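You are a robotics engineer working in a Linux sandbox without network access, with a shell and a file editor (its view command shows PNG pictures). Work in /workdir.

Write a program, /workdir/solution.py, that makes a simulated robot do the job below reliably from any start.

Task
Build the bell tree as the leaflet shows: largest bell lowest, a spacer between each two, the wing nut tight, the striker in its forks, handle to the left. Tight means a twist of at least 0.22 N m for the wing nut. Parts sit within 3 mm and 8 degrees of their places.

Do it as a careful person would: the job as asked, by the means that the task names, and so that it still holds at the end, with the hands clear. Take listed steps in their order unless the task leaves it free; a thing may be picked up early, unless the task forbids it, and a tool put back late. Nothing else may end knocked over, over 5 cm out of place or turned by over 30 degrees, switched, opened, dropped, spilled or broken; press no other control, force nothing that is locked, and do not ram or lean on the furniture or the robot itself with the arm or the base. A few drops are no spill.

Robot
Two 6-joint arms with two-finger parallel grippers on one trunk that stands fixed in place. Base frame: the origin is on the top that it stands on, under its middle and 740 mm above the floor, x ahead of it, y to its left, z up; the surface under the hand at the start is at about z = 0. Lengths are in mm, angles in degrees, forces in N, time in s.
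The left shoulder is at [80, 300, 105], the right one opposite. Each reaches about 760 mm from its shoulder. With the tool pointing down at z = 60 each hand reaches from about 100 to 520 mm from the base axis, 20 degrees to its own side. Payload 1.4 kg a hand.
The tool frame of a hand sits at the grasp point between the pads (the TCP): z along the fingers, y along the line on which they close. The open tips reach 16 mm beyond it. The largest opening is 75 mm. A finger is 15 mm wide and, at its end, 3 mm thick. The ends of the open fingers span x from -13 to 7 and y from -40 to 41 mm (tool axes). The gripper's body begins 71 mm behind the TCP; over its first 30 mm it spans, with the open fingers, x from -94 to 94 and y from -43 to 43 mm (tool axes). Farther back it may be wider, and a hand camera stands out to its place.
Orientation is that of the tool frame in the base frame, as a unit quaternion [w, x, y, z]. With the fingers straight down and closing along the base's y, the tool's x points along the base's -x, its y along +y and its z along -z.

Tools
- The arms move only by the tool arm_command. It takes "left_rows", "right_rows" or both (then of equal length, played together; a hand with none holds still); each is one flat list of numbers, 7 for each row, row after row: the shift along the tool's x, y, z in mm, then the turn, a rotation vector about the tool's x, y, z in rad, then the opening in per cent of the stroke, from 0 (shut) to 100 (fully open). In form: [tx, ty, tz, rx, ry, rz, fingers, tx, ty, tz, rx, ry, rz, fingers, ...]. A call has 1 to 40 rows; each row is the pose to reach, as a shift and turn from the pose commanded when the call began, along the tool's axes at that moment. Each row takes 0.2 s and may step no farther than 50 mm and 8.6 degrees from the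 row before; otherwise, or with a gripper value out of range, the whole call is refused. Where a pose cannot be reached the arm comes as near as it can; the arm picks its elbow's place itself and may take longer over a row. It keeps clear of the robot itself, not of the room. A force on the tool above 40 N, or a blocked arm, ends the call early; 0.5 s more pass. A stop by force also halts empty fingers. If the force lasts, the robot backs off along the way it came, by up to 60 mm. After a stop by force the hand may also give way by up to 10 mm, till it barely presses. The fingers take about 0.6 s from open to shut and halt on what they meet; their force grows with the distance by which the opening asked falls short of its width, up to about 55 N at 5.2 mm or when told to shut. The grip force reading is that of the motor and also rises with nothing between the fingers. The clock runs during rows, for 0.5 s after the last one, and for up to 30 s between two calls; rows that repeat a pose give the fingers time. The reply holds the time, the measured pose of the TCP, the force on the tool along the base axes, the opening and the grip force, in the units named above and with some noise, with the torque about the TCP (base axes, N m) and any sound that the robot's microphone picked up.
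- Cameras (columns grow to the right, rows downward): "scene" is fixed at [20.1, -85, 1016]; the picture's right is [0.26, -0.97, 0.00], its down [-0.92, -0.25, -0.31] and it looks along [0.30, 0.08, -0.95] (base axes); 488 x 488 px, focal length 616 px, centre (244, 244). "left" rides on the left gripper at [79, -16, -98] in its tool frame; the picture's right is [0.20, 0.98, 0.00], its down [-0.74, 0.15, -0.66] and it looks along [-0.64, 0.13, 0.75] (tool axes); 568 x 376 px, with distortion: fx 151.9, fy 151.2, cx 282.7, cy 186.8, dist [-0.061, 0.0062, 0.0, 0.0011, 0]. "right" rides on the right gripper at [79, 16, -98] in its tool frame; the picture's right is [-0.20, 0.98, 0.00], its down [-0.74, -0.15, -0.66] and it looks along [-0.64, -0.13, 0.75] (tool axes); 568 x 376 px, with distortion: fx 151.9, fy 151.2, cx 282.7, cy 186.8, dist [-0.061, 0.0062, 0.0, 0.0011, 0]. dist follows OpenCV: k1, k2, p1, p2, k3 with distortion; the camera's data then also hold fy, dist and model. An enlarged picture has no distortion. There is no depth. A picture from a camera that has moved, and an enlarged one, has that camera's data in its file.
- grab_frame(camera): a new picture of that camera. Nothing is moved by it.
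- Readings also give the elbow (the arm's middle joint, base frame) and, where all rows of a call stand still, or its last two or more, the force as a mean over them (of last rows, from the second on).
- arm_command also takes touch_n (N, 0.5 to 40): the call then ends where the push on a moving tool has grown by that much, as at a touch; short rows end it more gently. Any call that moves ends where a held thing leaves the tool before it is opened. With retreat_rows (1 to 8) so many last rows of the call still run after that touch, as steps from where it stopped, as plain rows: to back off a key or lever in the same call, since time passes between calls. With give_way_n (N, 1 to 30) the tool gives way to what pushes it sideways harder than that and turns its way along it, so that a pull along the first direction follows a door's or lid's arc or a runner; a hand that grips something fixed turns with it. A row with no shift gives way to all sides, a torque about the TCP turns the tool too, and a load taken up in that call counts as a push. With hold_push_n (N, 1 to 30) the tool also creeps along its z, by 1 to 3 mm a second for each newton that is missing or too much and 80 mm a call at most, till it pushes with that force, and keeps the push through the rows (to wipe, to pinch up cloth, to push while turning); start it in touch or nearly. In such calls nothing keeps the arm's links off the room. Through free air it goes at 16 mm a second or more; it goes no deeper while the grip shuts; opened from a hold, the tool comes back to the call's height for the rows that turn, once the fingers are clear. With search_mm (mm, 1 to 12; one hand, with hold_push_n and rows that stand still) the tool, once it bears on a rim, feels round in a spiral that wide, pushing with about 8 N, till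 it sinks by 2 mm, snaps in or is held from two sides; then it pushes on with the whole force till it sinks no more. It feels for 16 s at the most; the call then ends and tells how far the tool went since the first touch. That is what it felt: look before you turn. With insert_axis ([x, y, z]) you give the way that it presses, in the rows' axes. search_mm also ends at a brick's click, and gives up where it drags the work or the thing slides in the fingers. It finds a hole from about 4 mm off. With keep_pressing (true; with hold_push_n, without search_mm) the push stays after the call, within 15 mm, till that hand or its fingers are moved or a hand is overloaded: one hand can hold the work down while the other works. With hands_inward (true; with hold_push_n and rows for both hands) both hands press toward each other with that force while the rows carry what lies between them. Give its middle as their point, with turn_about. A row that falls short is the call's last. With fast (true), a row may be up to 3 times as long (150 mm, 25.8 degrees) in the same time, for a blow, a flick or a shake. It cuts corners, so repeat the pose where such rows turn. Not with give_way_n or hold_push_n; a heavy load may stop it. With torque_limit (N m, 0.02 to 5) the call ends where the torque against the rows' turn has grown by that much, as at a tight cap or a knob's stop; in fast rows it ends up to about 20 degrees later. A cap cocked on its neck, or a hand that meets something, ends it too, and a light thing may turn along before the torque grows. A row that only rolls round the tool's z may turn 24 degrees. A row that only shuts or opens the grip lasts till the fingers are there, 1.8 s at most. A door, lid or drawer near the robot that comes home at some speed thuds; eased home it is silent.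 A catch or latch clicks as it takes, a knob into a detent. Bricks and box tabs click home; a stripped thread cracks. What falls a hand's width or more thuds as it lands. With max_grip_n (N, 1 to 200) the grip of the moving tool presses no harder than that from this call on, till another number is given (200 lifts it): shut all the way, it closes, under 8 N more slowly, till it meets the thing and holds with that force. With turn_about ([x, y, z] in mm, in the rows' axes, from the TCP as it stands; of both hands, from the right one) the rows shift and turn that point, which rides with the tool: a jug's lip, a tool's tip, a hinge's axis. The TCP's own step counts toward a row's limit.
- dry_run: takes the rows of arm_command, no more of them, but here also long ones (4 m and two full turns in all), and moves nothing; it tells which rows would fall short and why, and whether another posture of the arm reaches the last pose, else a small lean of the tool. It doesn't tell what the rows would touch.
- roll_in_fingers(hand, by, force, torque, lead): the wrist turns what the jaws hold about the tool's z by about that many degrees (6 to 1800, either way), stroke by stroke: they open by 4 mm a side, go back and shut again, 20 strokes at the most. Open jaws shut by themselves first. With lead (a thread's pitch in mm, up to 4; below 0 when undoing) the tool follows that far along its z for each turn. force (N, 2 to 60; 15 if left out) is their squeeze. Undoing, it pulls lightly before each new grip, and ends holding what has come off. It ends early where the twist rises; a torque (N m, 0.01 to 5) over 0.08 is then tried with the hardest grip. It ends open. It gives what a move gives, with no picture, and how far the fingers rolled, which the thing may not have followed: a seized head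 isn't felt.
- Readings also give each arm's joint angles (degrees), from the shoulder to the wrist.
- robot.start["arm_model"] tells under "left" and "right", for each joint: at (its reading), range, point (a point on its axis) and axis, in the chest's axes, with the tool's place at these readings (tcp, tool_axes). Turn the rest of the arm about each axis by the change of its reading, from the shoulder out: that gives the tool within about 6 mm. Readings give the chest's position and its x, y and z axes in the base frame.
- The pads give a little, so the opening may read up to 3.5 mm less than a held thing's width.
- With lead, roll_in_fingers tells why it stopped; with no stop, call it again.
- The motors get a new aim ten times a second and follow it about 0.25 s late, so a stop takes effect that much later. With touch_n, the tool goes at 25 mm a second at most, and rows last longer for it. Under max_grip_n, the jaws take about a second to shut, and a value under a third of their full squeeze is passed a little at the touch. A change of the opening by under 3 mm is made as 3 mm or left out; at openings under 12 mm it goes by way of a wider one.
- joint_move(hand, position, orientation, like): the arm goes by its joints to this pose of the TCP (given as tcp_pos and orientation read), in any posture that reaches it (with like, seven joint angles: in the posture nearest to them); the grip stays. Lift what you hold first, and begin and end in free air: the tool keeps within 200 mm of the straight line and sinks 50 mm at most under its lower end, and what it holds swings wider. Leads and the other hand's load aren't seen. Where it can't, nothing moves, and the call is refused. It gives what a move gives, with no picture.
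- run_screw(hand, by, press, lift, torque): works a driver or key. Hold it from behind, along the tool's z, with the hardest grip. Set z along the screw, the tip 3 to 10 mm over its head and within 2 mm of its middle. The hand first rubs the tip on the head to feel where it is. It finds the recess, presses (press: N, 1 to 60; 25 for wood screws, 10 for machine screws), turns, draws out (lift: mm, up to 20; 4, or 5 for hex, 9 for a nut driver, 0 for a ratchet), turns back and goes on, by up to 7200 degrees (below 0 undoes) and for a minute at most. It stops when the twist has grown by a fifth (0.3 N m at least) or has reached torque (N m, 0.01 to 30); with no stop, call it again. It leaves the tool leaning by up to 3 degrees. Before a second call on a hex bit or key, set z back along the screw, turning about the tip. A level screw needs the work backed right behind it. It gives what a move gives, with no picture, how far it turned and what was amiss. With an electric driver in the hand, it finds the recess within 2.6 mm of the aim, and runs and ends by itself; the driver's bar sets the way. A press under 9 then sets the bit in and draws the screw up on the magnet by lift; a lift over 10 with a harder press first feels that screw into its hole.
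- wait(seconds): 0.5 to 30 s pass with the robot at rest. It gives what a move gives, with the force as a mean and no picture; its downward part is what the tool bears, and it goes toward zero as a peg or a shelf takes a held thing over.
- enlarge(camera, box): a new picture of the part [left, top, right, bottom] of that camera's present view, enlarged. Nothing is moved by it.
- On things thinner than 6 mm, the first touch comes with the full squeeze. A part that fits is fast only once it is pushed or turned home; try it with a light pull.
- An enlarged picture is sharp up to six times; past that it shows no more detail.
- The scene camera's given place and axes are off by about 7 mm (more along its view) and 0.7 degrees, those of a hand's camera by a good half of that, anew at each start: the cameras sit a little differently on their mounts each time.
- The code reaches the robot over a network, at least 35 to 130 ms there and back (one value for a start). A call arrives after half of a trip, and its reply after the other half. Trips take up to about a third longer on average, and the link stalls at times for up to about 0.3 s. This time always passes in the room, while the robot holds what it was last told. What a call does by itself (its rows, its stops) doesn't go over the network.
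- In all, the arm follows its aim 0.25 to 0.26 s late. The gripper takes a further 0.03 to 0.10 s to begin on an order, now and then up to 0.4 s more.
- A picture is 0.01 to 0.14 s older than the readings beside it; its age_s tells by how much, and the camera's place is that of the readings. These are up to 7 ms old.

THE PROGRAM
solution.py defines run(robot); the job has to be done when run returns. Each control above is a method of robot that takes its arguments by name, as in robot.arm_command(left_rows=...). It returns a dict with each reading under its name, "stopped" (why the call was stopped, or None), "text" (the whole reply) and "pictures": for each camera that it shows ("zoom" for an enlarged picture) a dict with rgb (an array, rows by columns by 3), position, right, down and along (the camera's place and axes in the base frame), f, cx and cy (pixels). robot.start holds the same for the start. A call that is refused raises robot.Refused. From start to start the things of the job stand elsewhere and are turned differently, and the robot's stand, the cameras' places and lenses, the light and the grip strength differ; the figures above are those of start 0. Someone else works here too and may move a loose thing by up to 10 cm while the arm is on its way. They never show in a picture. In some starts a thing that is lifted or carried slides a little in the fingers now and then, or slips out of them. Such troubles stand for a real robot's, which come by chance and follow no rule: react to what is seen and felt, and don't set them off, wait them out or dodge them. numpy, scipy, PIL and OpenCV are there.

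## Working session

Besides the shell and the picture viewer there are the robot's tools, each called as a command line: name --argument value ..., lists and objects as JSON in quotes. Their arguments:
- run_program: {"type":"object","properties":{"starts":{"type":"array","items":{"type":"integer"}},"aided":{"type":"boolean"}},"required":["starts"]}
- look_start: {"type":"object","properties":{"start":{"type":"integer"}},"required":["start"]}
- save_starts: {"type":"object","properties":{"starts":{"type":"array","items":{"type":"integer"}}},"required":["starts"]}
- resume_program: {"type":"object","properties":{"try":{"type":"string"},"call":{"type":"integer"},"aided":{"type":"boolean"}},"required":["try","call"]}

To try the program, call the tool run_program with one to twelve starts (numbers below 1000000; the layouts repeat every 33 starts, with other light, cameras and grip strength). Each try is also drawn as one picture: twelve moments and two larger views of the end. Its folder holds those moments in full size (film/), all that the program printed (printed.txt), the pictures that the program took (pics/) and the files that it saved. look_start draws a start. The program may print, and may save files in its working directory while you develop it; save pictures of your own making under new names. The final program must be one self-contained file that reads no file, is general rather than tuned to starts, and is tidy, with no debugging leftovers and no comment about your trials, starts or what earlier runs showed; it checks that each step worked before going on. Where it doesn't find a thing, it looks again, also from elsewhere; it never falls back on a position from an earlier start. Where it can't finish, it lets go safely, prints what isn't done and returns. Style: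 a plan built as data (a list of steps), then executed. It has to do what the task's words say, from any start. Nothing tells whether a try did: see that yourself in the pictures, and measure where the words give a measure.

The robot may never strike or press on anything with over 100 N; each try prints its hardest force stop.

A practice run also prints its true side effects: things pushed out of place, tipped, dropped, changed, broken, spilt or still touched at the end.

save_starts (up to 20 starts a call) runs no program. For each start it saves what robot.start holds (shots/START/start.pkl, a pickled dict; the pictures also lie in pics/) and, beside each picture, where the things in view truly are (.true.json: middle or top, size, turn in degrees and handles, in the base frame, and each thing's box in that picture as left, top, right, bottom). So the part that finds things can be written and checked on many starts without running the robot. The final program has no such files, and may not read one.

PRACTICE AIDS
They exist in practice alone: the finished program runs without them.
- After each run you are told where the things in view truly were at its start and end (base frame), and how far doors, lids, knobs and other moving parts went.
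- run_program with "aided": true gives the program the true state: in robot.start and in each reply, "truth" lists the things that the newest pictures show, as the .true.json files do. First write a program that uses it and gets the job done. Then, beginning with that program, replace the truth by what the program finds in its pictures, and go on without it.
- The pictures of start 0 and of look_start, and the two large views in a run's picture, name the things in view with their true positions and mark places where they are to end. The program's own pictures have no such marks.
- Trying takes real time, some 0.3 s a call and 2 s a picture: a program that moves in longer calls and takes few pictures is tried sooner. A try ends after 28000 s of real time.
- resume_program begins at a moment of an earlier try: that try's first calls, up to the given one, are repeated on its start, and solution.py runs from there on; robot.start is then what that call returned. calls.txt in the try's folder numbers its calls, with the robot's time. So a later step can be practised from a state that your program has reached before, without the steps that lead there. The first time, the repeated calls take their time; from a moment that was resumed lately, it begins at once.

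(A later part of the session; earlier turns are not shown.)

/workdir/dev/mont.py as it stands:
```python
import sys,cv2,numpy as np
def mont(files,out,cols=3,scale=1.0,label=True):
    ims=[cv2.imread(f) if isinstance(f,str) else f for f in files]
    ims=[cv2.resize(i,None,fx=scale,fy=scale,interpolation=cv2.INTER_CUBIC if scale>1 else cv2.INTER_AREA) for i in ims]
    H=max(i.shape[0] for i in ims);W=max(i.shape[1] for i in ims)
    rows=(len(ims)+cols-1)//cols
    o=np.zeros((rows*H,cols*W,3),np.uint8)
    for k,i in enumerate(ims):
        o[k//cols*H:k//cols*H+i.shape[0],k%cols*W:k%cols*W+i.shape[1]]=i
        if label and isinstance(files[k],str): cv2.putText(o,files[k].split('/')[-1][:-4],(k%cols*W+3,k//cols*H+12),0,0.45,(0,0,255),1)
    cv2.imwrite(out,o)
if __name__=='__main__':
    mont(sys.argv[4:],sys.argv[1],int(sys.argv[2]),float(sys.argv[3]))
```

run_program --starts '[2]'

```text
start 2: the program ran to its end; ended at 8 s after 17 calls; force stops 0; side effects: none; picture: runs/005_start2/film.png
truly, at the start (base frame, mm): bell tree stand middle [307.0, 116.0, 89.0], turned 98.0 degrees; cup bell middle [398.0, -62.0, 18.0], turned -79.0 degrees; spacer middle [241.0, 257.0, 5.0], turned -87.0 degrees; cup bell middle [396.0, 417.0, 17.0], turned -93.0 degrees; spacer middle [160.0, 265.0, 5.0], turned 59.0 degrees; cup bell middle [312.0, -229.0, 16.0], turned -83.0 degrees; spacer middle [327.0, 258.0, 5.0], turned -80.0 degrees; cup bell middle [411.0, 306.0, 15.0], turned -111.0 degrees; spacer middle [268.0, 332.0, 5.0], turned -84.0 degrees; cup bell middle [413.0, -257.0, 14.0], turned -72.0 degrees; spacer middle [317.0, 438.0, 5.0], turned -63.0 degrees; cup bell middle [294.0, -47.0, 13.0], turned -90.0 degrees; striker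 middle [194.0, -107.0, 7.0], turned -119.0 degrees; wing nut middle [288.0, 271.0, 11.0], turned -101.0 degrees; leaflet middle [594.0, 47.0, 133.0], turned -96.0 degrees
truly, at the end (base frame, mm): bell tree stand middle [307.0, 116.0, 89.0], turned 98.0 degrees; cup bell middle [398.0, -62.0, 18.0], turned -79.0 degrees; spacer middle [241.0, 257.0, 5.0], turned -87.0 degrees; cup bell middle [396.0, 417.0, 17.0], turned -93.0 degrees; spacer middle [160.0, 265.0, 5.0], turned 59.0 degrees; cup bell middle [312.0, -229.0, 16.0], turned -83.0 degrees; spacer middle [327.0, 258.0, 5.0], turned -80.0 degrees; cup bell middle [411.0, 306.0, 15.0], turned -111.0 degrees; spacer middle [268.0, 332.0, 5.0], turned -84.0 degrees; cup bell middle [413.0, -257.0, 14.0], turned -72.0 degrees; spacer middle [317.0, 438.0, 5.0], turned -63.0 degrees; cup bell middle [294.0, -47.0, 13.0], turned -90.0 degrees; striker middle [194.0, -107.0, 7.0], turned -119.0 degrees; wing nut middle [288.0, 271.0, 11.0], turned -101.0 degrees; leaflet middle [594.0, 47.0, 133.0], turned -96.0 degrees
ft_orientation: [-0.001, 0.0, 1.0, -0.005]
left_ft_force: [-2.6, 0.3, -1.3]
left_mean force: [-2.32, -0.09, -1.63]
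left_moment: [-0.02, -0.03, -0.02]
left_opening: 0.0
left_grip_force: 40.2
left_joint angles: [0.7, 24.9, 0.0, 67.7, 87.4, 89.4, 0.7]
left_elbow: [190.9, 297.9, 344.9]
right_tcp_pos: [399.1, -294.4, 124.9]
right_orientation: [-0.003, 0.002, 1.0, 0.005]
right_ft_force: [0.3, -0.1, 0.0]
right_mean force: [-0.07, 0.22, 0.14]
right_moment: [-0.01, 0.0, -0.03]
right_opening: 74.9
right_grip_force: 0.2
right_joint angles: [0.6, 25.3, 0.0, 73.6, 81.4, 89.4, 0.8]
right_elbow: [193.0, -299.1, 343.9]
chest position: [-0.2, 0.2, 105.1]
chest axes: [[1.0, 0.0, 0.0], [0.0, 1.0, 0.0], [0.0, 0.0, 1.0]]
{'stopped': None, 'text': 'left hand would fall short: row 1 (row 1: joint 4 at its end (1 is at the shoulder); short by 203.0 mm and 0.0 degrees; no clear posture reaches the last pose from here)', 'left hand would fall short': 'row 1 (row 1: joint 4 at its end (1 is at the shoulder); short by 203.0 mm and 0.0 degrees; no clear posture reaches the last pose from here)', 'pictures': {}}
t: 6.5
left_tcp_pos: [378.9, 293.6, 168.8]
left_orientation: [0.003, 0.667, 0.745, -0.003]
left_ft_force: [3.2, 0.6, 2.5]
left_moment: [0.0, 0.02, -0.01]
left_opening: 0.0
left_grip_force: 40.4
left_joint angles: [8.5, 13.0, 0.0, 80.0, 86.9, 89.5, -75.2]
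left_elbow: [139.0, 288.0, 361.9]
right_tcp_pos: [399.1, -294.4, 124.9]
right_orientation: [-0.003, 0.002, 1.0, 0.005]
right_ft_force: [-0.6, -0.1, 0.7]
right_moment: [0.04, 0.03, 0.01]
right_opening: 74.9
right_grip_force: 0.1
right_joint angles: [0.6, 25.3, 0.0, 73.6, 81.4, 89.4, 0.8]
right_elbow: [193.0, -299.1, 343.9]
chest position: [-0.2, 0.2, 105.1]
chest axes: [[1.0, 0.0, 0.0], [0.0, 1.0, 0.0], [0.0, 0.0, 1.0]]
t: 8.3
left_tcp_pos: [379.4, 291.9, 167.6]
left_orientation: [-0.004, -0.672, 0.74, 0.0]
left_ft_force: [3.3, 0.1, 1.9]
left_moment: [0.03, 0.0, 0.01]
left_opening: 0.0
left_grip_force: 40.6
left_joint angles: [-6.5, 12.9, 0.0, 80.6, 86.9, 89.7, 78.1]
left_elbow: [138.1, 309.0, 362.1]
right_tcp_pos: [399.2, -294.4, 124.9]
right_orientation: [-0.003, 0.002, 1.0, 0.005]
right_ft_force: [0.2, 0.5, 0.4]
right_moment: [-0.02, 0.01, -0.03]
right_opening: 74.9
right_grip_force: 0.1
right_joint angles: [0.6, 25.3, 0.0, 73.6, 81.4, 89.4, 0.8]
right_elbow: [193.0, -299.1, 343.9]
chest position: [-0.2, 0.2, 105.1]
chest axes: [[1.0, 0.0, 0.0], [0.0, 1.0, 0.0], [0.0, 0.0, 1.0]]
taken ['stopped', 'text', 'taken', 'pictures']
```

```bash
cd /workdir; head -c 2600 runs/005_start2/printed.txt; grep -a "^cmd\|^wait\|^enl" runs/005_start2/printed.txt; ls runs/005_start2/pics/*.png | xargs -n1 basename | tr '\n' ' '; python3 dev/mont.py dev/m.png 3 1 runs/005_start2/pics/*zoom*.png
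```

```text
/workdir/runs/005_start2 ['.link', 'solution.py', 'printed.txt', 'pics'] 2
enl 0.7791616916656494
cmd 0.46271204948425293 ['stopped', 'text', 't', 'left_tcp_pos', 'left_orientation', 'left_ft_force', 'left_moment', 'left_opening', 'left_grip_force', 'left_joint angles', 'left_elbow', 'right_tcp_pos', 'right_orientation', 'right_ft_force', 'right_moment', 'right_opening', 'right_grip_force', 'right_joint angles', 'right_elbow', "left joints allow a turn about the tool's z of", 'chest position', 'chest axes', 'pictures'] [] <class 'dict'>
t: 1.2
left_tcp_pos: [398.4, 293.8, 150.0]
left_orientation: [0.007, 0.0, 1.0, -0.005]
left_ft_force: [-2.2, -0.3, -2.3]
left_moment: [0.0, -0.02, -0.01]
left_opening: 74.9
left_grip_force: 0.0
left_joint angles: [0.7, 24.9, 0.0, 68.3, 86.0, 89.4, 0.7]
left_elbow: [190.9, 297.9, 344.9]
right_tcp_pos: [399.1, -294.4, 124.9]
right_orientation: [-0.003, 0.002, 1.0, 0.005]
right_ft_force: [0.2, 0.0, 0.0]
right_moment: [0.0, 0.02, 0.0]
right_opening: 74.9
right_grip_force: 0.1
right_joint angles: [0.6, 25.3, 0.0, 73.6, 81.4, 89.4, 0.8]
right_elbow: [193.0, -299.1, 343.9]
left joints allow a turn about the tool's z of: [0.0, 0.0]
chest position: [-0.2, 0.2, 105.1]
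chest axes: [[1.0, 0.0, 0.0], [0.0, 1.0, 0.0], [0.0, 0.0, 1.0]]
['stopped', 'text', '1.69 times; it has an f, cx and cy of its own', 'pictures']
cmd 2.2616913318634033
t: 2.7
left_tcp_pos: [394.0, 293.6, 152.7]
left_orientation: [-0.001, 0.0, 1.0, -0.005]
left_ft_force: [-3.4, -1.5, -1.3]
left_mean force: [-3.09, 0.01, -1.93]
left_moment: [-0.01, 0.0, -0.01]
left_opening: 19.0
left_grip_force: 0.0
left_joint angles: [0.7, 24.9, 0.0, 67.8, 87.4, 89.4, 0.7]
left_elbow: [190.9, 297.9, 344.9]
right_tcp_pos: [399.1, -294.4, 124.9]
right_orientation: [-0.003, 0.002, 1.0, 0.005]
right_ft_force: [-0.1, -0.8, 0.0]
right_mean force: [-0.08, 0.06, -0.11]
right_moment: [0.04, -0.04, -0.02]
right_opening: 74.9
right_grip_force: 0.2
right_joint angles: [0.6, 25.3, 0.0, 73.6, 81.4, 89.4, 0.8]
right_elbow: [193.0, -299.1, 343.9]
left joints allow a turn about the tool's z of: [0.0, 0.0]
chest position: [-0.2, 0.2, 105.1]
chest axes: [[1.0, 0.0, 0.0], [0.0, 1.0, 0.0], [0.0, 0.0, 1.0]]
t: 4.0
left_tcp_pos: [394.1, 293.6, 152.8]
left_orientation: [-0.001, 0.0, 1.0, -0.005]
left_ft_force: [-2.3, 0.3, -1.7]
left_mean force: [-2.8, 0.12, -1.83]
left_moment: [0.0, -0.02, 0.0]
left_opening: 0.0
left_grip_force: 39.6
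left_joint angles: [0.7, 24.9, 0.0, 67.8, 87.4, 89.4, 0.7]
left_elbow: [190.9, 297.9, 344.9]
right_tcp_pos: [399.1, -294.4, 124.9]
right_orientation: [-0.003, 0.002, 1.0, 0.005]
enl 0.7791616916656494
cmd 0.46271204948425293 ['stopped', 'text', 't', 'left_tcp_pos', 'left_orientation', 'left_ft_force', 'left_moment', 'left_opening', 'left_grip_force', 'left_joint angles', 'left_elbow', 'right_tcp_pos', 'right_orientation', 'right_ft_force', 'right_moment', 'right_opening', 'right_grip_force', 'right_joint angles', 'right_elbow', "left joints allow a turn about the tool's z of", 'chest position', 'chest axes', 'pictures'] [] <class 'dict'>
cmd 2.2616913318634033
wait 0.478804349899292
000_left.png 000_right.png 000_scene.png 001_zoom.png 003_zoom.png 004_zoom.png 006_zoom.png 007_zoom.png 009_zoom.png 010_zoom.png 015_zoom.png 017_zoom.png 018_left.png 
```

View /workdir/dev/m.png

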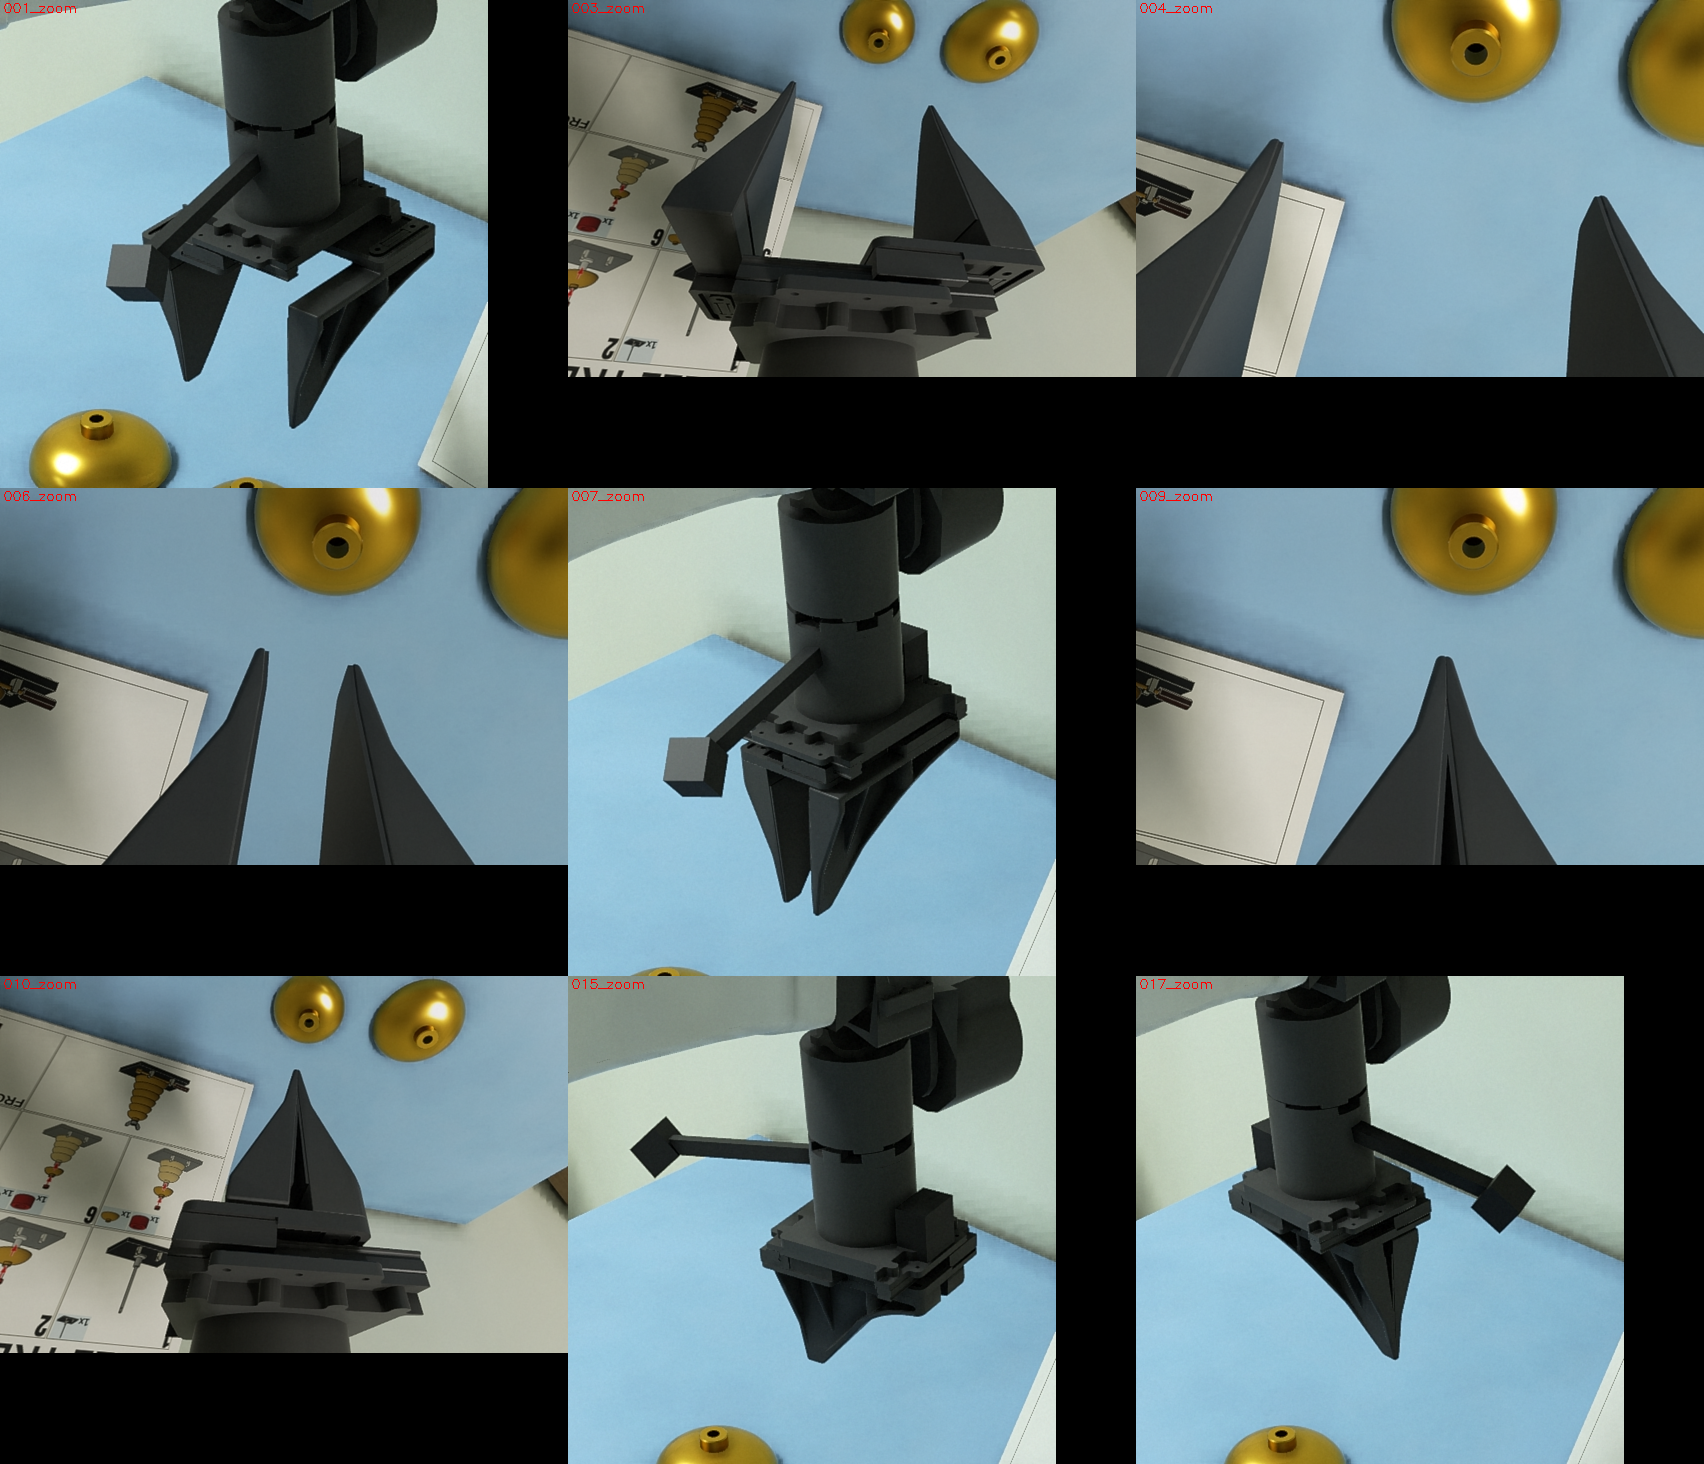

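```bash
cd /workdir; cat > dev/fitkin.py <<'E'
import pickle,numpy as np
from scipy.spatial.transform import Rotation as Ro
np.set_printoptions(precision=3,suppress=True,linewidth=150)
# bring every start's model to a zero pose and average
for h in ['left','right']:
    out=[]
    for i in range(33):
        s=pickle.load(open(f'shots/{i}/start.pkl','rb')); m=s['arm_model'][h]
        idx=[0,1,3,4,5,6]
        at=np.array(m['at'])[idx]; P=np.array(m['point'])[idx]; A=np.array(m['axis'])[idx]
        q0=np.array([0,0,90,90,90,0.])
        R=np.eye(3);t=np.zeros(3); pts=[];axs=[]
        for j in range(6):
            pts.append(R@P[j]+t); axs.append(R@A[j])
            r=Ro.from_rotvec(A[j]/np.linalg.norm(A[j])*np.radians(q0[j]-at[j])).as_matrix()
            t=R@(P[j]-r@P[j])+t; R=R@r
        out.append(np.vstack(pts+[R@m['tcp']+t]+axs+list((R@np.array(m['tool_axes']).T).T)))
    out=np.array(out); print(h); print(np.hstack([out.mean(0),out.std(0)]))
    print(m['range'])
E
python3 dev/fitkin.py
```

```text
left
[[ 60.    300.    -40.9     0.      0.      0.   ]
 [ 80.002 299.991  -0.      0.008   0.022   0.   ]
 [ 79.991 299.978 264.027   0.031   0.027   0.029]
 [324.991 299.981 324.037   0.03    0.029   0.032]
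 [364.485 300.004 250.026   0.031   0.03    0.037]
 [324.983 299.996 214.739   0.031   0.034   0.028]
 [280.989 299.995  83.732   0.036   0.032   0.032]
 [  0.      0.     -1.      0.      0.      0.   ]
 [ -0.      1.      0.      0.      0.      0.   ]
 [ -0.      1.      0.      0.      0.      0.   ]
 [ -0.      1.      0.      0.      0.      0.   ]
 [  1.      0.      0.      0.      0.      0.   ]
 [ -0.     -0.      1.      0.      0.      0.   ]
 [ -1.      0.     -0.      0.      0.      0.   ]
 [  0.      1.      0.      0.      0.      0.   ]
 [  0.      0.     -1.      0.      0.      0.   ]]
[[-148.0, 173.0], [-88.0, 118.0], [0.0, 0.0], [2.0, 175.0], [-88.0, 88.0], [2.0, 178.0], [-118.0, 118.0]]
right
[[  60.    -300.     -40.9      0.       0.       0.   ]
 [  79.999 -299.986   -0.       0.009    0.022    0.   ]
 [  79.999 -299.971  264.027    0.036    0.029    0.023]
 [ 324.993 -299.981  324.041    0.034    0.032    0.027]
 [ 364.491 -299.997  250.031    0.032    0.03     0.04 ]
 [ 324.985 -299.993  214.735    0.033    0.029    0.026]
 [ 281.001 -300.001   83.741    0.032    0.038    0.031]
 [   0.       0.       1.       0.       0.       0.   ]
 [   0.       1.       0.       0.       0.       0.   ]
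 [   0.       1.       0.       0.       0.       0.   ]
 [   0.       1.       0.       0.       0.       0.   ]
 [  -1.       0.       0.       0.       0.       0.   ]
 [  -0.      -0.      -1.       0.       0.       0.   ]
 [  -1.       0.       0.       0.       0.       0.   ]
 [   0.       1.      -0.       0.       0.       0.   ]
 [  -0.      -0.      -1.       0.       0.       0.   ]]
[[-148.0, 173.0], [-88.0, 118.0], [0.0, 0.0], [2.0, 175.0], [-88.0, 88.0], [2.0, 178.0], [-118.0, 118.0]]
```

```bash
cd /workdir; cat > dev/kin.py <<'E'
import numpy as np
from scipy.spatial.transform import Rotation as Ro
SIDE={'left':1.0,'right':-1.0}
R0=np.diag([-1.,1.,-1.])
LO=np.array([-148,-88,2,-88,2,-118.]);HI=np.array([173,118,175,88,178,118.])
def rx(a): c,s=np.cos(np.radians(a)),np.sin(np.radians(a)); return np.array([[1,0,0],[0,c,-s],[0,s,c]])
def ry(a): c,s=np.cos(np.radians(a)),np.sin(np.radians(a)); return np.array([[c,0,s],[0,1,0],[-s,0,c]])
def rz(a): c,s=np.cos(np.radians(a)),np.sin(np.radians(a)); return np.array([[c,-s,0],[s,c,0],[0,0,1]])
def aim(psi,a): return rz(psi)@ry(-a)@R0
def fk(h,q):
    s=SIDE[h]; r=rz(-s*q[0]); p=np.array([60,300*s,105.])+r@[20,0,0]; pts=[p]
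    r=r@ry(q[1]); p=p+r@[0,0,264]; pts.append(p)
    r=r@ry(q[2]-90); p=p+r@[245,0,60]; pts.append(p)
    r=r@ry(q[3]-90); p=p+r@[0,0,-74]; pts.append(p)
    r=r@rx(s*(q[4]-90))@rz(s*q[5]); p=p+r@[-44,0,-166.3]
    return p,r@R0,pts
L1,L2,B2=264.,np.hypot(245,60),np.degrees(np.arctan2(60,245))
def ik(h,p,R):
    s=SIDE[h]; w=p-166.3*R[:,2]-44*R[:,0]-[60,300*s,105]
    t1=np.degrees(np.arctan2(w[1],w[0])); M=rz(-t1)@R@R0
    t5=-np.degrees(np.arcsin(np.clip(M[1,2],-1,1))); phi=np.degrees(np.arctan2(M[0,2],M[2,2])); t6=np.degrees(np.arctan2(M[1,0],M[1,1]))
    u=np.hypot(w[0],w[1])-20+74*np.sin(np.radians(phi)); v=w[2]+74*np.cos(np.radians(phi)); d=np.hypot(u,v)
    c=(L1*L1+d*d-L2*L2)/(2*L1*d)
    if abs(c)>1: return None
    q2=90-np.degrees(np.arctan2(v,u)+np.arccos(c))
    e=np.array([u-L1*np.sin(np.radians(q2)),v-L1*np.cos(np.radians(q2))])
    p3=B2-np.degrees(np.arctan2(e[1],e[0]))
    return np.array([-s*t1,q2,p3-q2+90,phi-p3+90,90+s*t5,s*t6])
def margin(q):
    if q is None: return -99
    return min(np.min(q-LO),np.min(HI-q),q[2]-30)
E
cat > dev/reach.py <<'E'
import sys; sys.path.insert(0,'dev')
from kin import *
import pickle,json
np.set_printoptions(precision=1,suppress=True,linewidth=170)
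s=pickle.load(open('shots/31/start.pkl','rb'))
for h in ['left','right']:
    q=np.delete(s[h+'_joint angles'],2); p,R,_=fk(h,q); print(p,s[h+'_tcp_pos'],ik(h,p,R),q)
print('rows: radial distance from joint1; cols: tilt. value= count of psi (of 36) feasible with margin 5')
tl=[-45,-35,-25,-15,0,10,15,20,25,30,35,45,60]
for zs in ([215,170,100],[10],[10,80]):
  print('z',zs,tl)
  for r in [80,120,160,200,250,300,350,400,450,500,550,600,650,700,730]:
    row=[]
    for a in tl:
        row.append(sum(all(margin(ik('left',np.array([60+r,300,z]),aim(psi,a)))>5 for z in zs) for psi in range(0,360,10)))
    print(r,' '.join('%3d'%v for v in row))
for i in range(33):
    th={}
    for c in ['scene','left','right']:
        for t in json.load(open(f'shots/{i}/pics/000_{c}.true.json'))['things']: th[(t['name'],tuple(t['centre']))]=t
    def rr(c): return '%d/%d'%(np.hypot(c[0]-60,c[1]-300),np.hypot(c[0]-60,c[1]+300))
    print(i,'stand',[rr(k[1]) for k in th if k[0]=='bell tree stand'][0],'nut',[rr(k[1]) for k in th if k[0]=='wing nut'][0],'str',[rr(k[1]) for k in th if k[0]=='striker'][0],'B',' '.join(rr(k[1]) for k in th if k[0]=='cup bell'),'S',' '.join(rr(k[1]) for k in th if k[0]=='spacer'))
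E
python3 dev/reach.py
```

```text
[397.4 294.1 116.8] [397.5, 294.0, 116.8] [ 0.6 24.8 76.2 79.3 89.4  0.8] [ 0.6 24.8 76.2 79.3 89.4  0.8]
[ 177.  -526.9  127.3] [176.9, -527.1, 127.1] [-54.8   2.  102.1  76.6  89.8 -54.3] [-54.8   2.  102.1  76.6  89.8 -54.3]
rows: radial distance from joint1; cols: tilt. value= count of psi (of 36) feasible with margin 5
z [215, 170, 100] [-45, -35, -25, -15, 0, 10, 15, 20, 25, 30, 35, 45, 60]
80   0   0   0   0   0   0   0   0   0   0   0   0   0
120   0   0   0   0   0   0   0   0   0   1   3   3   0
160   0   0   0   0   0   0   0   0   5   7   7   7   4
200   2   0   0   0   0   0   0   5   9   9   9  11   9
250   4   2   0   0   0   0   3   9  11  11  11  11  11
300   4   4   2   0   0   0   3   9  11  11  13  13  13
350   4   2   0   0   0   0   0   7  11  11  13  13  13
400   2   2   0   0   0   0   0   1   9  11  11  13  13
450   2   2   0   0   0   0   0   0   1   7   9  13  13
500   2   0   0   0   0   0   0   0   0   0   3   9  13
550   0   0   0   0   0   0   0   0   0   0   0   3  11
600   0   0   0   0   0   0   0   0   0   0   0   0   7
650   0   0   0   0   0   0   0   0   0   0   0   0   0
700   0   0   0   0   0   0   0   0   0   0   0   0   0
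730   0   0   0   0   0   0   0   0   0   0   0   0   0
z [10] [-45, -35, -25, -15, 0, 10, 15, 20, 25, 30, 35, 45, 60]
80  34  34  33  31  29  25  23  21  19  15  10   0   0
120  31  31  33  31  27  23  23  21  19  17  17  10   0
160  29  29  31  29  25  23  23  21  21  19  17  14   4
200  24  29  29  27  25  23  23  21  21  19  19  17   6
250  20  24  27  27  25  23  23  21  21  21  19  17  10
300  14  18  27  25  25  23  23  21  21  21  19  19  15
350  12  12  16  25  23  23  23  21  21  21  19  19  17
400   8  10  12  18  23  23  23  21  21  21  21  19  17
450   8   8  10  12  23  23  23  21  21  21  21  19  17
500   6   6   6   8   6  21  19  19  19  17  17  17  17
550   4   4   2   2   0   0   0   0   9  11  13  13  15
600   2   0   0   0   0   0   0   0   0   0   5  11  13
650   0   0   0   0   0   0   0   0   0   0   0   3   9
700   0   0   0   0   0   0   0   0   0   0   0   0   3
730   0   0   0   0   0   0   0   0   0   0   0   0   0
z [10, 80] [-45, -35, -25, -15, 0, 10, 15, 20, 25, 30, 35, 45, 60]
80  10  16  21  21  21  17  17  13  11   9   2   0   0
120  16  22  29  31  27  23  23  21  19  17  15   8   0
160  16  20  31  29  25  23  23  21  21  19  17  14   4
200  14  18  26  27  25  23  23  21  21  19  19  17   6
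250  14  14  18  27  25  23  23  21  21  21  19  17  10
300  12  12  16  22  25  23  23  21  21  21  19  19  15
350  10  10  12  14  23  23  23  21  21  21  19  19  17
400   8   8   8  10  23  23  23  21  21  19  19  17  17
450   6   6   6   8   6  19  19  17  17  17  17  17  17
500   4   4   4   4   0   0   0  11  13  15  15  15  15
550   2   2   2   0   0   0   0   0   0   7   9  13  13
600   0   0   0   0   0   0   0   0   0   0   0   7  11
650   0   0   0   0   0   0   0   0   0   0   0   0   9
700   0   0   0   0   0   0   0   0   0   0   0   0   0
730   0   0   0   0   0   0   0   0   0   0   0   0   0
0 stand 425/434 nut 149/534 str 490/156 B 580/364 367/723 637/247 387/598 713/399 529/271 S 262/365 237/497 302/522 230/672 82/536
1 stand 333/311 nut 292/573 str 584/182 B 477/405 276/703 641/254 358/486 754/463 576/339 S 257/492 210/527 184/495 141/475 104/661
2 stand 308/483 nut 229/614 str 428/234 B 495/413 355/791 585/261 351/700 659/355 418/344 S 186/585 105/573 270/618 210/665 291/781
3 stand 660/317 nut 520/208 str 889/377 B 816/561 321/313 915/521 425/296 943/645 820/447 S 653/168 452/168 495/116
4 stand 657/341 nut 486/206 str 875/486 B 725/536 285/435 898/570 411/409 907/683 808/491 S 499/371 500/309 342/341 435/169
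5 stand 606/373 nut 485/329 str 914/535 B 814/600 276/397 900/575 407/407 933/706 767/484 S 516/206 470/270 557/220 421/326 408/192
6 stand 377/374 nut 296/540 str 421/198 B 611/401 425/747 643/262 378/565 740/391 519/296 S 208/455 160/514 119/495 241/496 263/594
7 stand 535/312 nut 381/237 str 808/411 B 699/507 187/442 815/503 429/497 863/629 700/418 S 377/308 462/152
8 stand 512/328 nut 286/343 str 761/377 B 680/504 206/524 825/515 338/460 833/622 690/415 S 332/374 355/250 379/249 271/329
9 stand 404/410 nut 283/524 str 414/230 B 579/369 376/734 647/246 382/610 734/420 551/257 S 196/475 231/431 163/557 112/512 259/716
10 stand 550/276 nut 311/361 str 768/366 B 677/511 208/469 816/515 343/429 808/591 716/423 S 414/270 356/356 431/169 345/282
11 stand 344/346 nut 264/507 str 523/123 B 570/402 429/745 653/252 416/576 693/404 526/301 S 414/415 324/527 175/532 221/562 271/591
12 stand 403/303 nut 330/480 str 604/160 B 649/374 282/642 684/249 418/581 777/411 578/265 S 251/414 269/475 392/476 192/420 103/626
13 stand 369/405 nut 379/588 str 507/184 B 584/405 287/738 638/246 278/553 672/356 493/294 S 194/422 210/510 297/644 75/581 198/642
14 stand 538/375 nut 369/337 str 739/283 B 732/556 226/456 848/528 371/502 862/602 706/427 S 522/193 380/297 438/228 356/244 213/400
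15 stand 548/318 nut 388/322 str 783/340 B 724/550 232/492 815/503 374/405 830/584 728/437 S 487/171 289/351 362/238 436/166 256/357
16 stand 425/441 nut 250/617 str 420/206 B 628/392 412/745 656/244 358/619 709/370 536/309 S 300/327 247/460 219/435 100/522 94/586
17 stand 388/364 nut 167/488 str 573/142 B 596/357 289/695 651/245 358/566 741/357 570/259 S 243/531 200/416 253/465 130/634 172/653
18 stand 512/305 nut 362/347 str 708/241 B 709/531 190/452 815/503 332/450 833/581 714/431 S 422/233 481/134 416/200 339/266 254/358
19 stand 283/561 nut 262/738 str 348/279 B 512/502 407/899 461/332 344/750 599/453 382/417 S 107/523 119/684 343/802 234/818 341/871
20 stand 334/492 nut 255/667 str 462/244 B 504/407 341/781 547/268 351/695 660/430 376/260 S 231/604 247/726 83/595 78/663
21 stand 577/385 nut 438/318 str 783/319 B 748/505 240/392 898/535 394/397 852/605 800/460 S 595/241 476/250 478/125 402/267 337/275
22 stand 406/340 nut 211/620 str 479/156 B 569/310 318/706 621/195 328/496 702/351 499/228 S 231/423 190/534 184/435 137/463
23 stand 415/443 nut 293/515 str 419/238 B 596/380 378/700 657/251 370/591 757/423 528/276 S 218/450 208/398 168/447 199/558 90/608
24 stand 402/316 nut 278/516 str 577/93 B 627/344 325/685 712/258 343/545 766/377 581/247 S 320/451 249/451 230/383 210/558 224/630
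25 stand 423/408 nut 224/597 str 473/151 B 608/373 325/702 621/245 343/578 728/366 541/278 S 270/361 155/470 193/418 118/635
26 stand 630/358 nut 513/216 str 872/433 B 807/612 321/431 941/608 473/417 918/701 801/527 S 489/315 526/277 486/146 382/309 451/151
27 stand 681/334 nut 490/327 str 886/485 B 790/591 272/447 960/620 500/441 919/653 831/520 S 547/289 435/352 513/142 413/287 371/245
28 stand 341/280 nut 259/518 str 565/122 B 537/403 364/710 654/248 343/462 718/470 573/254 S 198/464 174/433 267/647 120/661
29 stand 501/420 nut 322/374 str 801/396 B 705/529 213/457 852/529 354/498 879/619 638/286 S 417/290 498/182 389/217 308/292 215/385
30 stand 265/411 nut 109/626 str 424/217 B 433/463 305/785 520/393 354/554 659/409 482/294 S 222/616 165/565 119/539 224/660 144/735
31 stand 655/362 nut 535/210 str 786/330 B 822/607 286/479 932/600 449/413 951/718 798/495 S 644/218 497/305 398/332 442/165 303/383
32 stand 474/292 nut 348/428 str 694/185 B 680/340 274/622 768/285 366/529 837/402 664/235 S 310/370 284/503 196/486 201/432 144/521
```

```bash
cd /workdir; cat > dev/base.py <<'E'
import sys,time,pickle; sys.path.insert(0,'/workdir/dev')
from kin import *
import cv2
np.set_printoptions(precision=2,suppress=True,linewidth=170)
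def quat(R): x,y,z,w=Ro.from_matrix(R).as_quat(); return [float(w),float(x),float(y),float(z)]
def rot(q): return Ro.from_quat([q[1],q[2],q[3],q[0]]).as_matrix()
class A:
    def __init__(s,robot,h):
        s.r=robot;s.h=h;s.last=robot.start; s.cp,s.cR=s.pose(); s.g=s.last[h+'_opening']/0.75
    def pose(s): return np.array(s.last[s.h+'_tcp_pos']),rot(s.last[s.h+'_orientation'])
    def q(s): return np.delete(s.last[s.h+'_joint angles'],2)
    def f(s): return np.array(s.last.get(s.h+'_mean force',s.last[s.h+'_ft_force']))
    def jm(s,p,R):
        s.last=s.r.joint_move(hand=s.h,position=[float(v) for v in p],orientation=quat(R)); s.cp,s.cR=np.array(p,float),R
    def rows(s,poses,hold=1,**kw):
        out=[]
        for p,R in list(poses)+[poses[-1]]*hold:
            out+=list(s.cR.T@(p-s.cp))+list(Ro.from_matrix(s.cR.T@R).as_rotvec())+[min(100,s.g)]
        s.last=s.r.arm_command(**{s.h+'_rows':[float(v) for v in out]},**kw); s.cp,s.cR=np.array(poses[-1][0],float),poses[-1][1]
        if s.last['stopped']: print('STOPPED',s.last['stopped'])
    def line(s,p,R=None,step=30,hold=1,**kw):
        R=s.cR if R is None else R; p=np.array(p,float); rv=Ro.from_matrix(s.cR.T@R).as_rotvec()
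        n=int(max(1,np.ceil(np.linalg.norm(p-s.cp)/step),np.ceil(np.degrees(np.linalg.norm(rv))/8)))
        s.rows([(s.cp+(p-s.cp)*k/n,s.cR@Ro.from_rotvec(rv*k/n).as_matrix()) for k in range(1,n+1)],hold,**kw)
    def wait(s,t=0.5): s.last=s.r.wait(seconds=t)
    def rep(s,tag=''):
        p,R=s.pose(); print(tag,'t%.1f'%s.last['t'],'dp',p-s.cp,'dq',s.q()-ik(s.h,s.cp,s.cR),'f',s.f())
E
cat > solution.py <<'E'
import sys; sys.path.insert(0,'/workdir/dev')
from base import *
def run(robot):
    a=A(robot,'left')
    a.jm([330,200,230],aim(-25,35)); a.rep('jm')
    for k in range(3): a.wait(); a.rep('w')
    p0=a.cp.copy()
    for ax in range(3):
        print('axis',ax)
        for d in [20,10,0,-2,-4,-6,-8,-20,0,2,4,6,8,0]:
            a.line(p0+np.eye(3)[ax]*d,hold=2); a.rep('%4d'%d)
    for k in range(2): a.wait(2); a.rep('w')
    q0=ik('left',p0,a.cR)
    for rep in range(2):
        ps=[fk('left',q0+np.array([1,1,1,2,2,2.])*(1.5-0.14*(k//2))*(-1)**(k//2))[:2] for k in range(20)]+[fk('left',q0)[:2]]
        a.rows(ps); a.rep('dither')
    for s in (1,-1):
      for j in range(6):
        q=q0.copy(); q[j]-=s*(3 if j<3 else 6)
        a.line(*fk('left',q)[:2],hold=2); a.line(*fk('left',q0)[:2],hold=3); a.rep('j%d %d'%(j,s))
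E
```

```text
(no output)
```

run_program --starts '[0]'

```text
start 0: the program crashed; ended at 59 s after 49 calls; force stops 0; side effects: none; picture: runs/006_start0/film.png
truly, at the start (base frame, mm): bell tree stand middle [368.0, 7.0, 89.0], turned -159.0 degrees; cup bell middle [400.0, -170.0, 18.0], turned -91.0 degrees; spacer middle [152.0, 54.0, 5.0], turned -121.0 degrees; cup bell middle [427.0, 324.0, 17.0], turned -125.0 degrees; spacer middle [251.0, 159.0, 5.0], turned -77.0 degrees; cup bell middle [307.0, -288.0, 16.0], turned -7.0 degrees; spacer middle [323.0, 151.0, 5.0], turned 88.0 degrees; cup bell middle [426.0, 174.0, 15.0], turned 132.0 degrees; spacer middle [288.0, 333.0, 5.0], turned -54.0 degrees; cup bell middle [459.0, -291.0, 14.0], turned -70.0 degrees; spacer middle [110.0, 234.0, 5.0], turned -125.0 degrees; cup bell middle [299.0, -172.0, 13.0], turned -81.0 degrees; striker middle [160.0, -180.0, 7.0], turned -106.0 degrees; wing nut middle [186.0, 219.0, 9.0], turned 178.0 degrees; leaflet middle [598.0, 23.0, 133.0], turned -89.0 degrees
truly, at the end (base frame, mm): bell tree stand middle [368.0, 7.0, 89.0], turned -159.0 degrees; cup bell middle [400.0, -170.0, 18.0], turned -91.0 degrees; spacer middle [152.0, 54.0, 5.0], turned -121.0 degrees; cup bell middle [427.0, 324.0, 17.0], turned -125.0 degrees; spacer middle [251.0, 159.0, 5.0], turned -77.0 degrees; cup bell middle [307.0, -288.0, 16.0], turned -7.0 degrees; spacer middle [323.0, 151.0, 5.0], turned 88.0 degrees; cup bell middle [426.0, 174.0, 15.0], turned 132.0 degrees; spacer middle [288.0, 333.0, 5.0], turned -54.0 degrees; cup bell middle [459.0, -291.0, 14.0], turned -70.0 degrees; spacer middle [110.0, 234.0, 5.0], turned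 -125.0 degrees; cup bell middle [299.0, -172.0, 13.0], turned -81.0 degrees; striker middle [160.0, -180.0, 7.0], turned -106.0 degrees; wing nut middle [186.0, 219.0, 9.0], turned 178.0 degrees; leaflet middle [598.0, 23.0, 133.0], turned -89.0 degrees
.5 dp [ 3.1 -1.7 -1.8] dq [ 0.3   1.06 -0.53  0.02  0.47  0.6 ] f [ 1.35 -1.3   1.01]
   0 t37.6 dp [ 1.1  1.4 -2.1] dq [-0.51  0.59 -0.22  0.29 -0.43 -0.67] f [0.98 0.18 0.78]
axis 2
  20 t38.8 dp [ 0.1  1.5 -0.8] dq [-0.41 -0.48  0.72 -0.68 -0.43 -0.67] f [-1.46  1.34 -2.44]
  10 t40.0 dp [-0.8  1.4  2.4] dq [-0.41  0.35 -0.96  0.97 -0.43 -0.57] f [0.91 0.38 1.41]
   0 t41.2 dp [ 1.3  0.5 -0.6] dq [-0.41  1.09 -1.02  0.99 -0.43 -0.57] f [ 1.73 -0.16  1.75]
  -2 t42.4 dp [ 1.5  0.4 -0.5] dq [-0.31  1.14 -1.11  0.93 -0.43 -0.57] f [2.1  0.32 1.94]
  -4 t43.6 dp [ 1.2  0.6 -0.4] dq [-0.41  1.   -1.01  0.97 -0.43 -0.57] f [ 2.16 -0.16  1.99]
  -6 t44.7 dp [ 1.2  0.4 -0.4] dq [-0.31  1.05 -1.1   1.01 -0.43 -0.57] f [ 1.87 -0.17  1.98]
  -8 t45.9 dp [ 1.1  0.5 -0.3] dq [-0.31  1.   -1.09  1.05 -0.43 -0.57] f [ 2.06 -0.04  2.22]
 -20 t47.1 dp [ 1.1  0.6 -0.6] dq [-0.41  1.12 -1.03  0.97 -0.43 -0.57] f [ 2.   -0.43  1.76]
   0 t48.3 dp [ 0.9  0.6 -2.2] dq [-0.31 -0.11  0.68 -0.61 -0.43 -0.57] f [-0.86  0.94 -2.18]
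   2 t49.5 dp [ 0.4  0.8 -1.8] dq [-0.31 -0.28  0.69 -0.65 -0.43 -0.57] f [-1.3   1.19 -2.59]
   4 t50.6 dp [ 0.1  0.7 -1.5] dq [-0.31 -0.44  0.8  -0.7  -0.43 -0.57] f [-1.76  0.77 -2.54]
   6 t51.8 dp [-0.2  0.9 -2.4] dq [-0.31 -0.51  1.11 -0.84 -0.43 -0.57] f [-1.65  1.18 -2.73]
   8 t53.0 dp [-0.6  0.8 -2.4] dq [-0.31 -0.58  1.22 -0.79 -0.43 -0.57] f [-1.57  1.38 -2.81]
   0 t54.2 dp [-1.   1.   3.2] dq [-0.31 -0.01 -0.82  0.79 -0.43 -0.57] f [0.24 0.52 0.77]
w t56.8 dp [-1.  1.  3.] dq [-0.31 -0.01 -0.72  0.79 -0.43 -0.57] f [0.43 0.19 1.59]
w t59.3 dp [-1.1  1.   2.7] dq [-0.31 -0.01 -0.72  0.79 -0.43 -0.57] f [0.4  0.12 1.39]
Traceback (most recent call last):
  File "solution.py", line 16, in run
    a.rows(ps); a.rep('dither')
    ~~~~~~^^^^
  File "/workdir/dev/base.py", line 19, in rows
    s.last=s.r.arm_command(**{s.h+'_rows':[float(v) for v in out]},**kw); s.cp,s.cR=np.array(poses[-1][0],float),poses[-1][1]
           ~~~~~~~~~~~~~~~^^^^^^^^^^^^^^^^^^^^^^^^^^^^^^^^^^^^^^^^^^^^^^
Refused: row 3 steps farther than a row can; nothing moved
```

```bash
cd /workdir; head -38 runs/006_start0/printed.txt
```

```text
jm t1.4 dp [-5.2  4.2  4.6] dq [-0.31 -0.11 -1.32  2.29  0.47  1.13] f [ 0.3 -0.2  1. ]
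w t2.4 dp [-1.2  2.7  4.5] dq [-0.31 -0.21 -0.92  0.99  0.37  0.53] f [ 0.21 -0.11  1.66]
w t3.5 dp [-1.2  2.7  4.4] dq [-0.31 -0.21 -0.92  0.99  0.37  0.53] f [ 0.04 -0.23  1.81]
w t4.6 dp [-1.3  2.7  4.3] dq [-0.31 -0.21 -0.92  0.99  0.37  0.53] f [0.51 0.11 1.55]
axis 0
  20 t5.7 dp [-6.9  1.8 -6. ] dq [ 0.2  -0.52  1.22  0.78  0.44  0.57] f [-2.25  0.11 -2.1 ]
  10 t6.9 dp [ 1.3  0.7 -3.1] dq [-0.12  0.94 -0.39  0.47  0.02 -0.02] f [ 0.99 -0.39  0.72]
   0 t8.1 dp [3.8 0.4 0.9] dq [-0.41  0.79 -0.82  0.09 -0.33 -0.47] f [2.31 0.32 2.03]
  -2 t9.3 dp [4.8 0.6 0.6] dq [-0.58  1.07 -0.99 -0.02 -0.42 -0.61] f [ 2.05 -0.01  1.94]
  -4 t10.5 dp [4.9 0.  1. ] dq [-0.44  1.06 -0.96 -0.02 -0.42 -0.64] f [2.18 0.14 1.74]
  -6 t11.7 dp [ 4.9 -0.5  1.2] dq [-0.42  0.94 -0.93 -0.13 -0.51 -0.59] f [ 2.11 -0.14  1.74]
  -8 t12.8 dp [ 5.2 -0.6  0.8] dq [-0.49  1.02 -0.89 -0.25 -0.61 -0.63] f [1.99 0.17 1.94]
 -20 t14.0 dp [ 6.1 -1.5  3.3] dq [-0.5   0.7  -0.89 -0.68 -0.75 -0.74] f [2.38 0.11 1.88]
   0 t15.2 dp [-5.3 -0.2 -4.4] dq [ 0.29 -0.51  1.08  0.29  0.07  0.53] f [-2.19 -0.24 -2.23]
   2 t16.4 dp [-5.1  0.  -3.4] dq [ 0.35 -0.5   0.86  0.39  0.17  0.66] f [-2.22 -0.51 -2.31]
   4 t17.6 dp [-5.2  0.4 -3.8] dq [ 0.31 -0.49  0.94  0.49  0.16  0.59] f [-1.86  0.22 -2.56]
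   6 t18.7 dp [-5.8  1.1 -4.1] dq [ 0.27 -0.58  1.03  0.48  0.25  0.52] f [-2.27  0.08 -2.78]
   8 t19.9 dp [-5.9  1.1 -4.1] dq [ 0.32 -0.57  1.02  0.58  0.34  0.55] f [-2.31 -0.15 -2.46]
   0 t21.1 dp [ 1.3 -0.1 -3.5] dq [-0.11  0.89 -0.22  0.29  0.07  0.13] f [ 0.58 -0.06  0.09]
axis 1
  20 t22.3 dp [ 4.9 -1.4  2.4] dq [ 0.25  0.76 -0.91 -0.33  0.44  0.54] f [ 1.5  -1.11  1.58]
  10 t23.5 dp [2.1 0.1 1.9] dq [-0.41  0.27 -0.6  -0.05 -0.66 -0.7 ] f [1.41 0.44 1.28]
   0 t24.6 dp [-0.9  0.8  1.6] dq [-0.41 -0.21 -0.12  0.29 -0.73 -0.67] f [0.2  1.13 0.36]
  -2 t25.8 dp [-1.4  1.1  1.7] dq [-0.38 -0.34 -0.13  0.35 -0.7  -0.56] f [-0.26  0.97 -0.32]
  -4 t27.0 dp [-1.9  2.3  1.6] dq [-0.65 -0.48 -0.04  0.41 -0.76 -0.74] f [-0.62  1.27 -0.83]
  -6 t28.2 dp [-2.6  1.6  1. ] dq [-0.42 -0.51  0.06  0.47 -0.73 -0.63] f [-0.86  1.42 -1.06]
  -8 t29.4 dp [-2.7  2.3  0.5] dq [-0.58 -0.55  0.15  0.53 -0.8  -0.71] f [-1.02  1.07 -0.76]
 -20 t30.6 dp [-5.1  3.8 -3.8] dq [-0.6  -0.57  0.81  0.75 -0.86 -0.84] f [-1.23  1.03 -1.99]
   0 t31.7 dp [ 0.6 -1.3 -2.9] dq [ 0.39  0.79 -0.22  0.29  0.47  0.63] f [ 0.31 -1.09  0.03]
   2 t32.9 dp [ 1.4 -0.9 -2.9] dq [ 0.26  0.91 -0.3   0.22  0.34  0.62] f [ 0.8  -0.98  0.71]
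   4 t34.1 dp [ 2.2 -1.3 -2.9] dq [ 0.24  1.03 -0.38  0.16  0.42  0.61] f [ 1.45 -1.1   1.32]
   6 t35.3 dp [ 2.3 -2.  -2.3] dq [ 0.42  1.05 -0.46  0.09  0.49  0.71] f [ 1.18 -1.34  0.9 ]
   8 t36.5 dp [ 3.1 -1.7 -1.8] dq [ 0.3   1.06 -0.53  0.02  0.47  0.6 ] f [ 1.35 -1.3   1.01]
   0 t37.6 dp [ 1.1  1.4 -2.1] dq [-0.51  0.59 -0.22  0.29 -0.43 -0.67] f [0.98 0.18 0.78]
axis 2
  20 t38.8 dp [ 0.1  1.5 -0.8] dq [-0.41 -0.48  0.72 -0.68 -0.43 -0.67] f [-1.46  1.34 -2.44]
  10 t40.0 dp [-0.8  1.4  2.4] dq [-0.41  0.35 -0.96  0.97 -0.43 -0.57] f [0.91 0.38 1.41]
   0 t41.2 dp [ 1.3  0.5 -0.6] dq [-0.41  1.09 -1.02  0.99 -0.43 -0.57] f [ 1.73 -0.16  1.75]
```

```bash
cd /workdir; cat >> dev/base.py <<'E'
def cam_of(h,p,R):
    s=SIDE[h]
    C=np.array([[0.20*s,0.98,0.0],[-0.74,0.15*s,-0.66],[-0.64,0.13*s,0.75]]).T
    return p+R@[79,-16*s,-98],R@C
def box_for(h,p,R,pt,zoom):
    c,C=cam_of(h,p,R); v=C.T@(np.array(pt)-c); x,y=v[0]/v[2],v[1]/v[2]; r2=x*x+y*y; d=1-0.061*r2+0.0062*r2*r2
    u,w=282.7+151.9*x*d,186.8+151.2*y*d; W,H=284/zoom,188/zoom
    u=np.clip(u,W,568-W); w=np.clip(w,H,376-H)
    return [int(u-W),int(w-H),int(u+W),int(w+H)]
def look(a,pt,zoom,log=None,tag=''):
    r=a.r.enlarge(camera=a.h,box=box_for(a.h,*a.pose(),pt,zoom)); 
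    if log is not None: log.append(dict(tag=tag,pic=r['pictures']['zoom'],pose=a.pose(),q=a.q(),truth=r.get('truth'),h=a.h))
    return r['pictures']['zoom']
E
cat > solution.py <<'E'
import sys; sys.path.insert(0,'/workdir/dev')
from base import *
def run(robot):
    log=[]
    a=A(robot,'left'); b=A(robot,'right')
    rod=np.array([373,-7,0.])
    for arm,psis in ((a,(-75,-45,-15)),(b,(15,45,75))):
      for psi in psis:
        arm.jm(rod+[0,0,225]-rz(psi)@[30,0,0],aim(psi,35)); arm.wait(); arm.rep()
        look(arm,rod+[0,0,30],1.6,log,'stand')
        look(arm,rod+[0,0,170],6,log,'tip')
      arm.jm([300,300*SIDE[arm.h],230],aim(0,35))
    # low side views
    a.jm([300,130,110],aim(-60,35)); a.wait()
    look(a,rod+[0,0,80],1.3,log,'side')
    look(a,rod+[0,0,30],4,log,'side')
    look(a,[320,45,30],5,log,'side')
    look(a,[385,70,30],5,log,'side')
    a.jm([380,140,140],aim(0,35)); a.wait()
    look(a,[426,174,15],4,log,'bell')
    look(a,[540,0,50],1.5,log,'leaf')
    a.jm([300,300,230],aim(0,35))
    b.jm([470,-75,150],aim(0,15)); b.wait()
    look(b,[540,-75,40],2.6,log,'leaf')
    look(b,[540,-75,40],4,log,'leaf')
    pickle.dump(log,open('log.pkl','wb'))
E
sed -i 's/b.jm(\[470,-75,150\],aim(0,15))/b.jm([430,-140,150],aim(10,25))/' solution.py
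```

```text
(no output)
```

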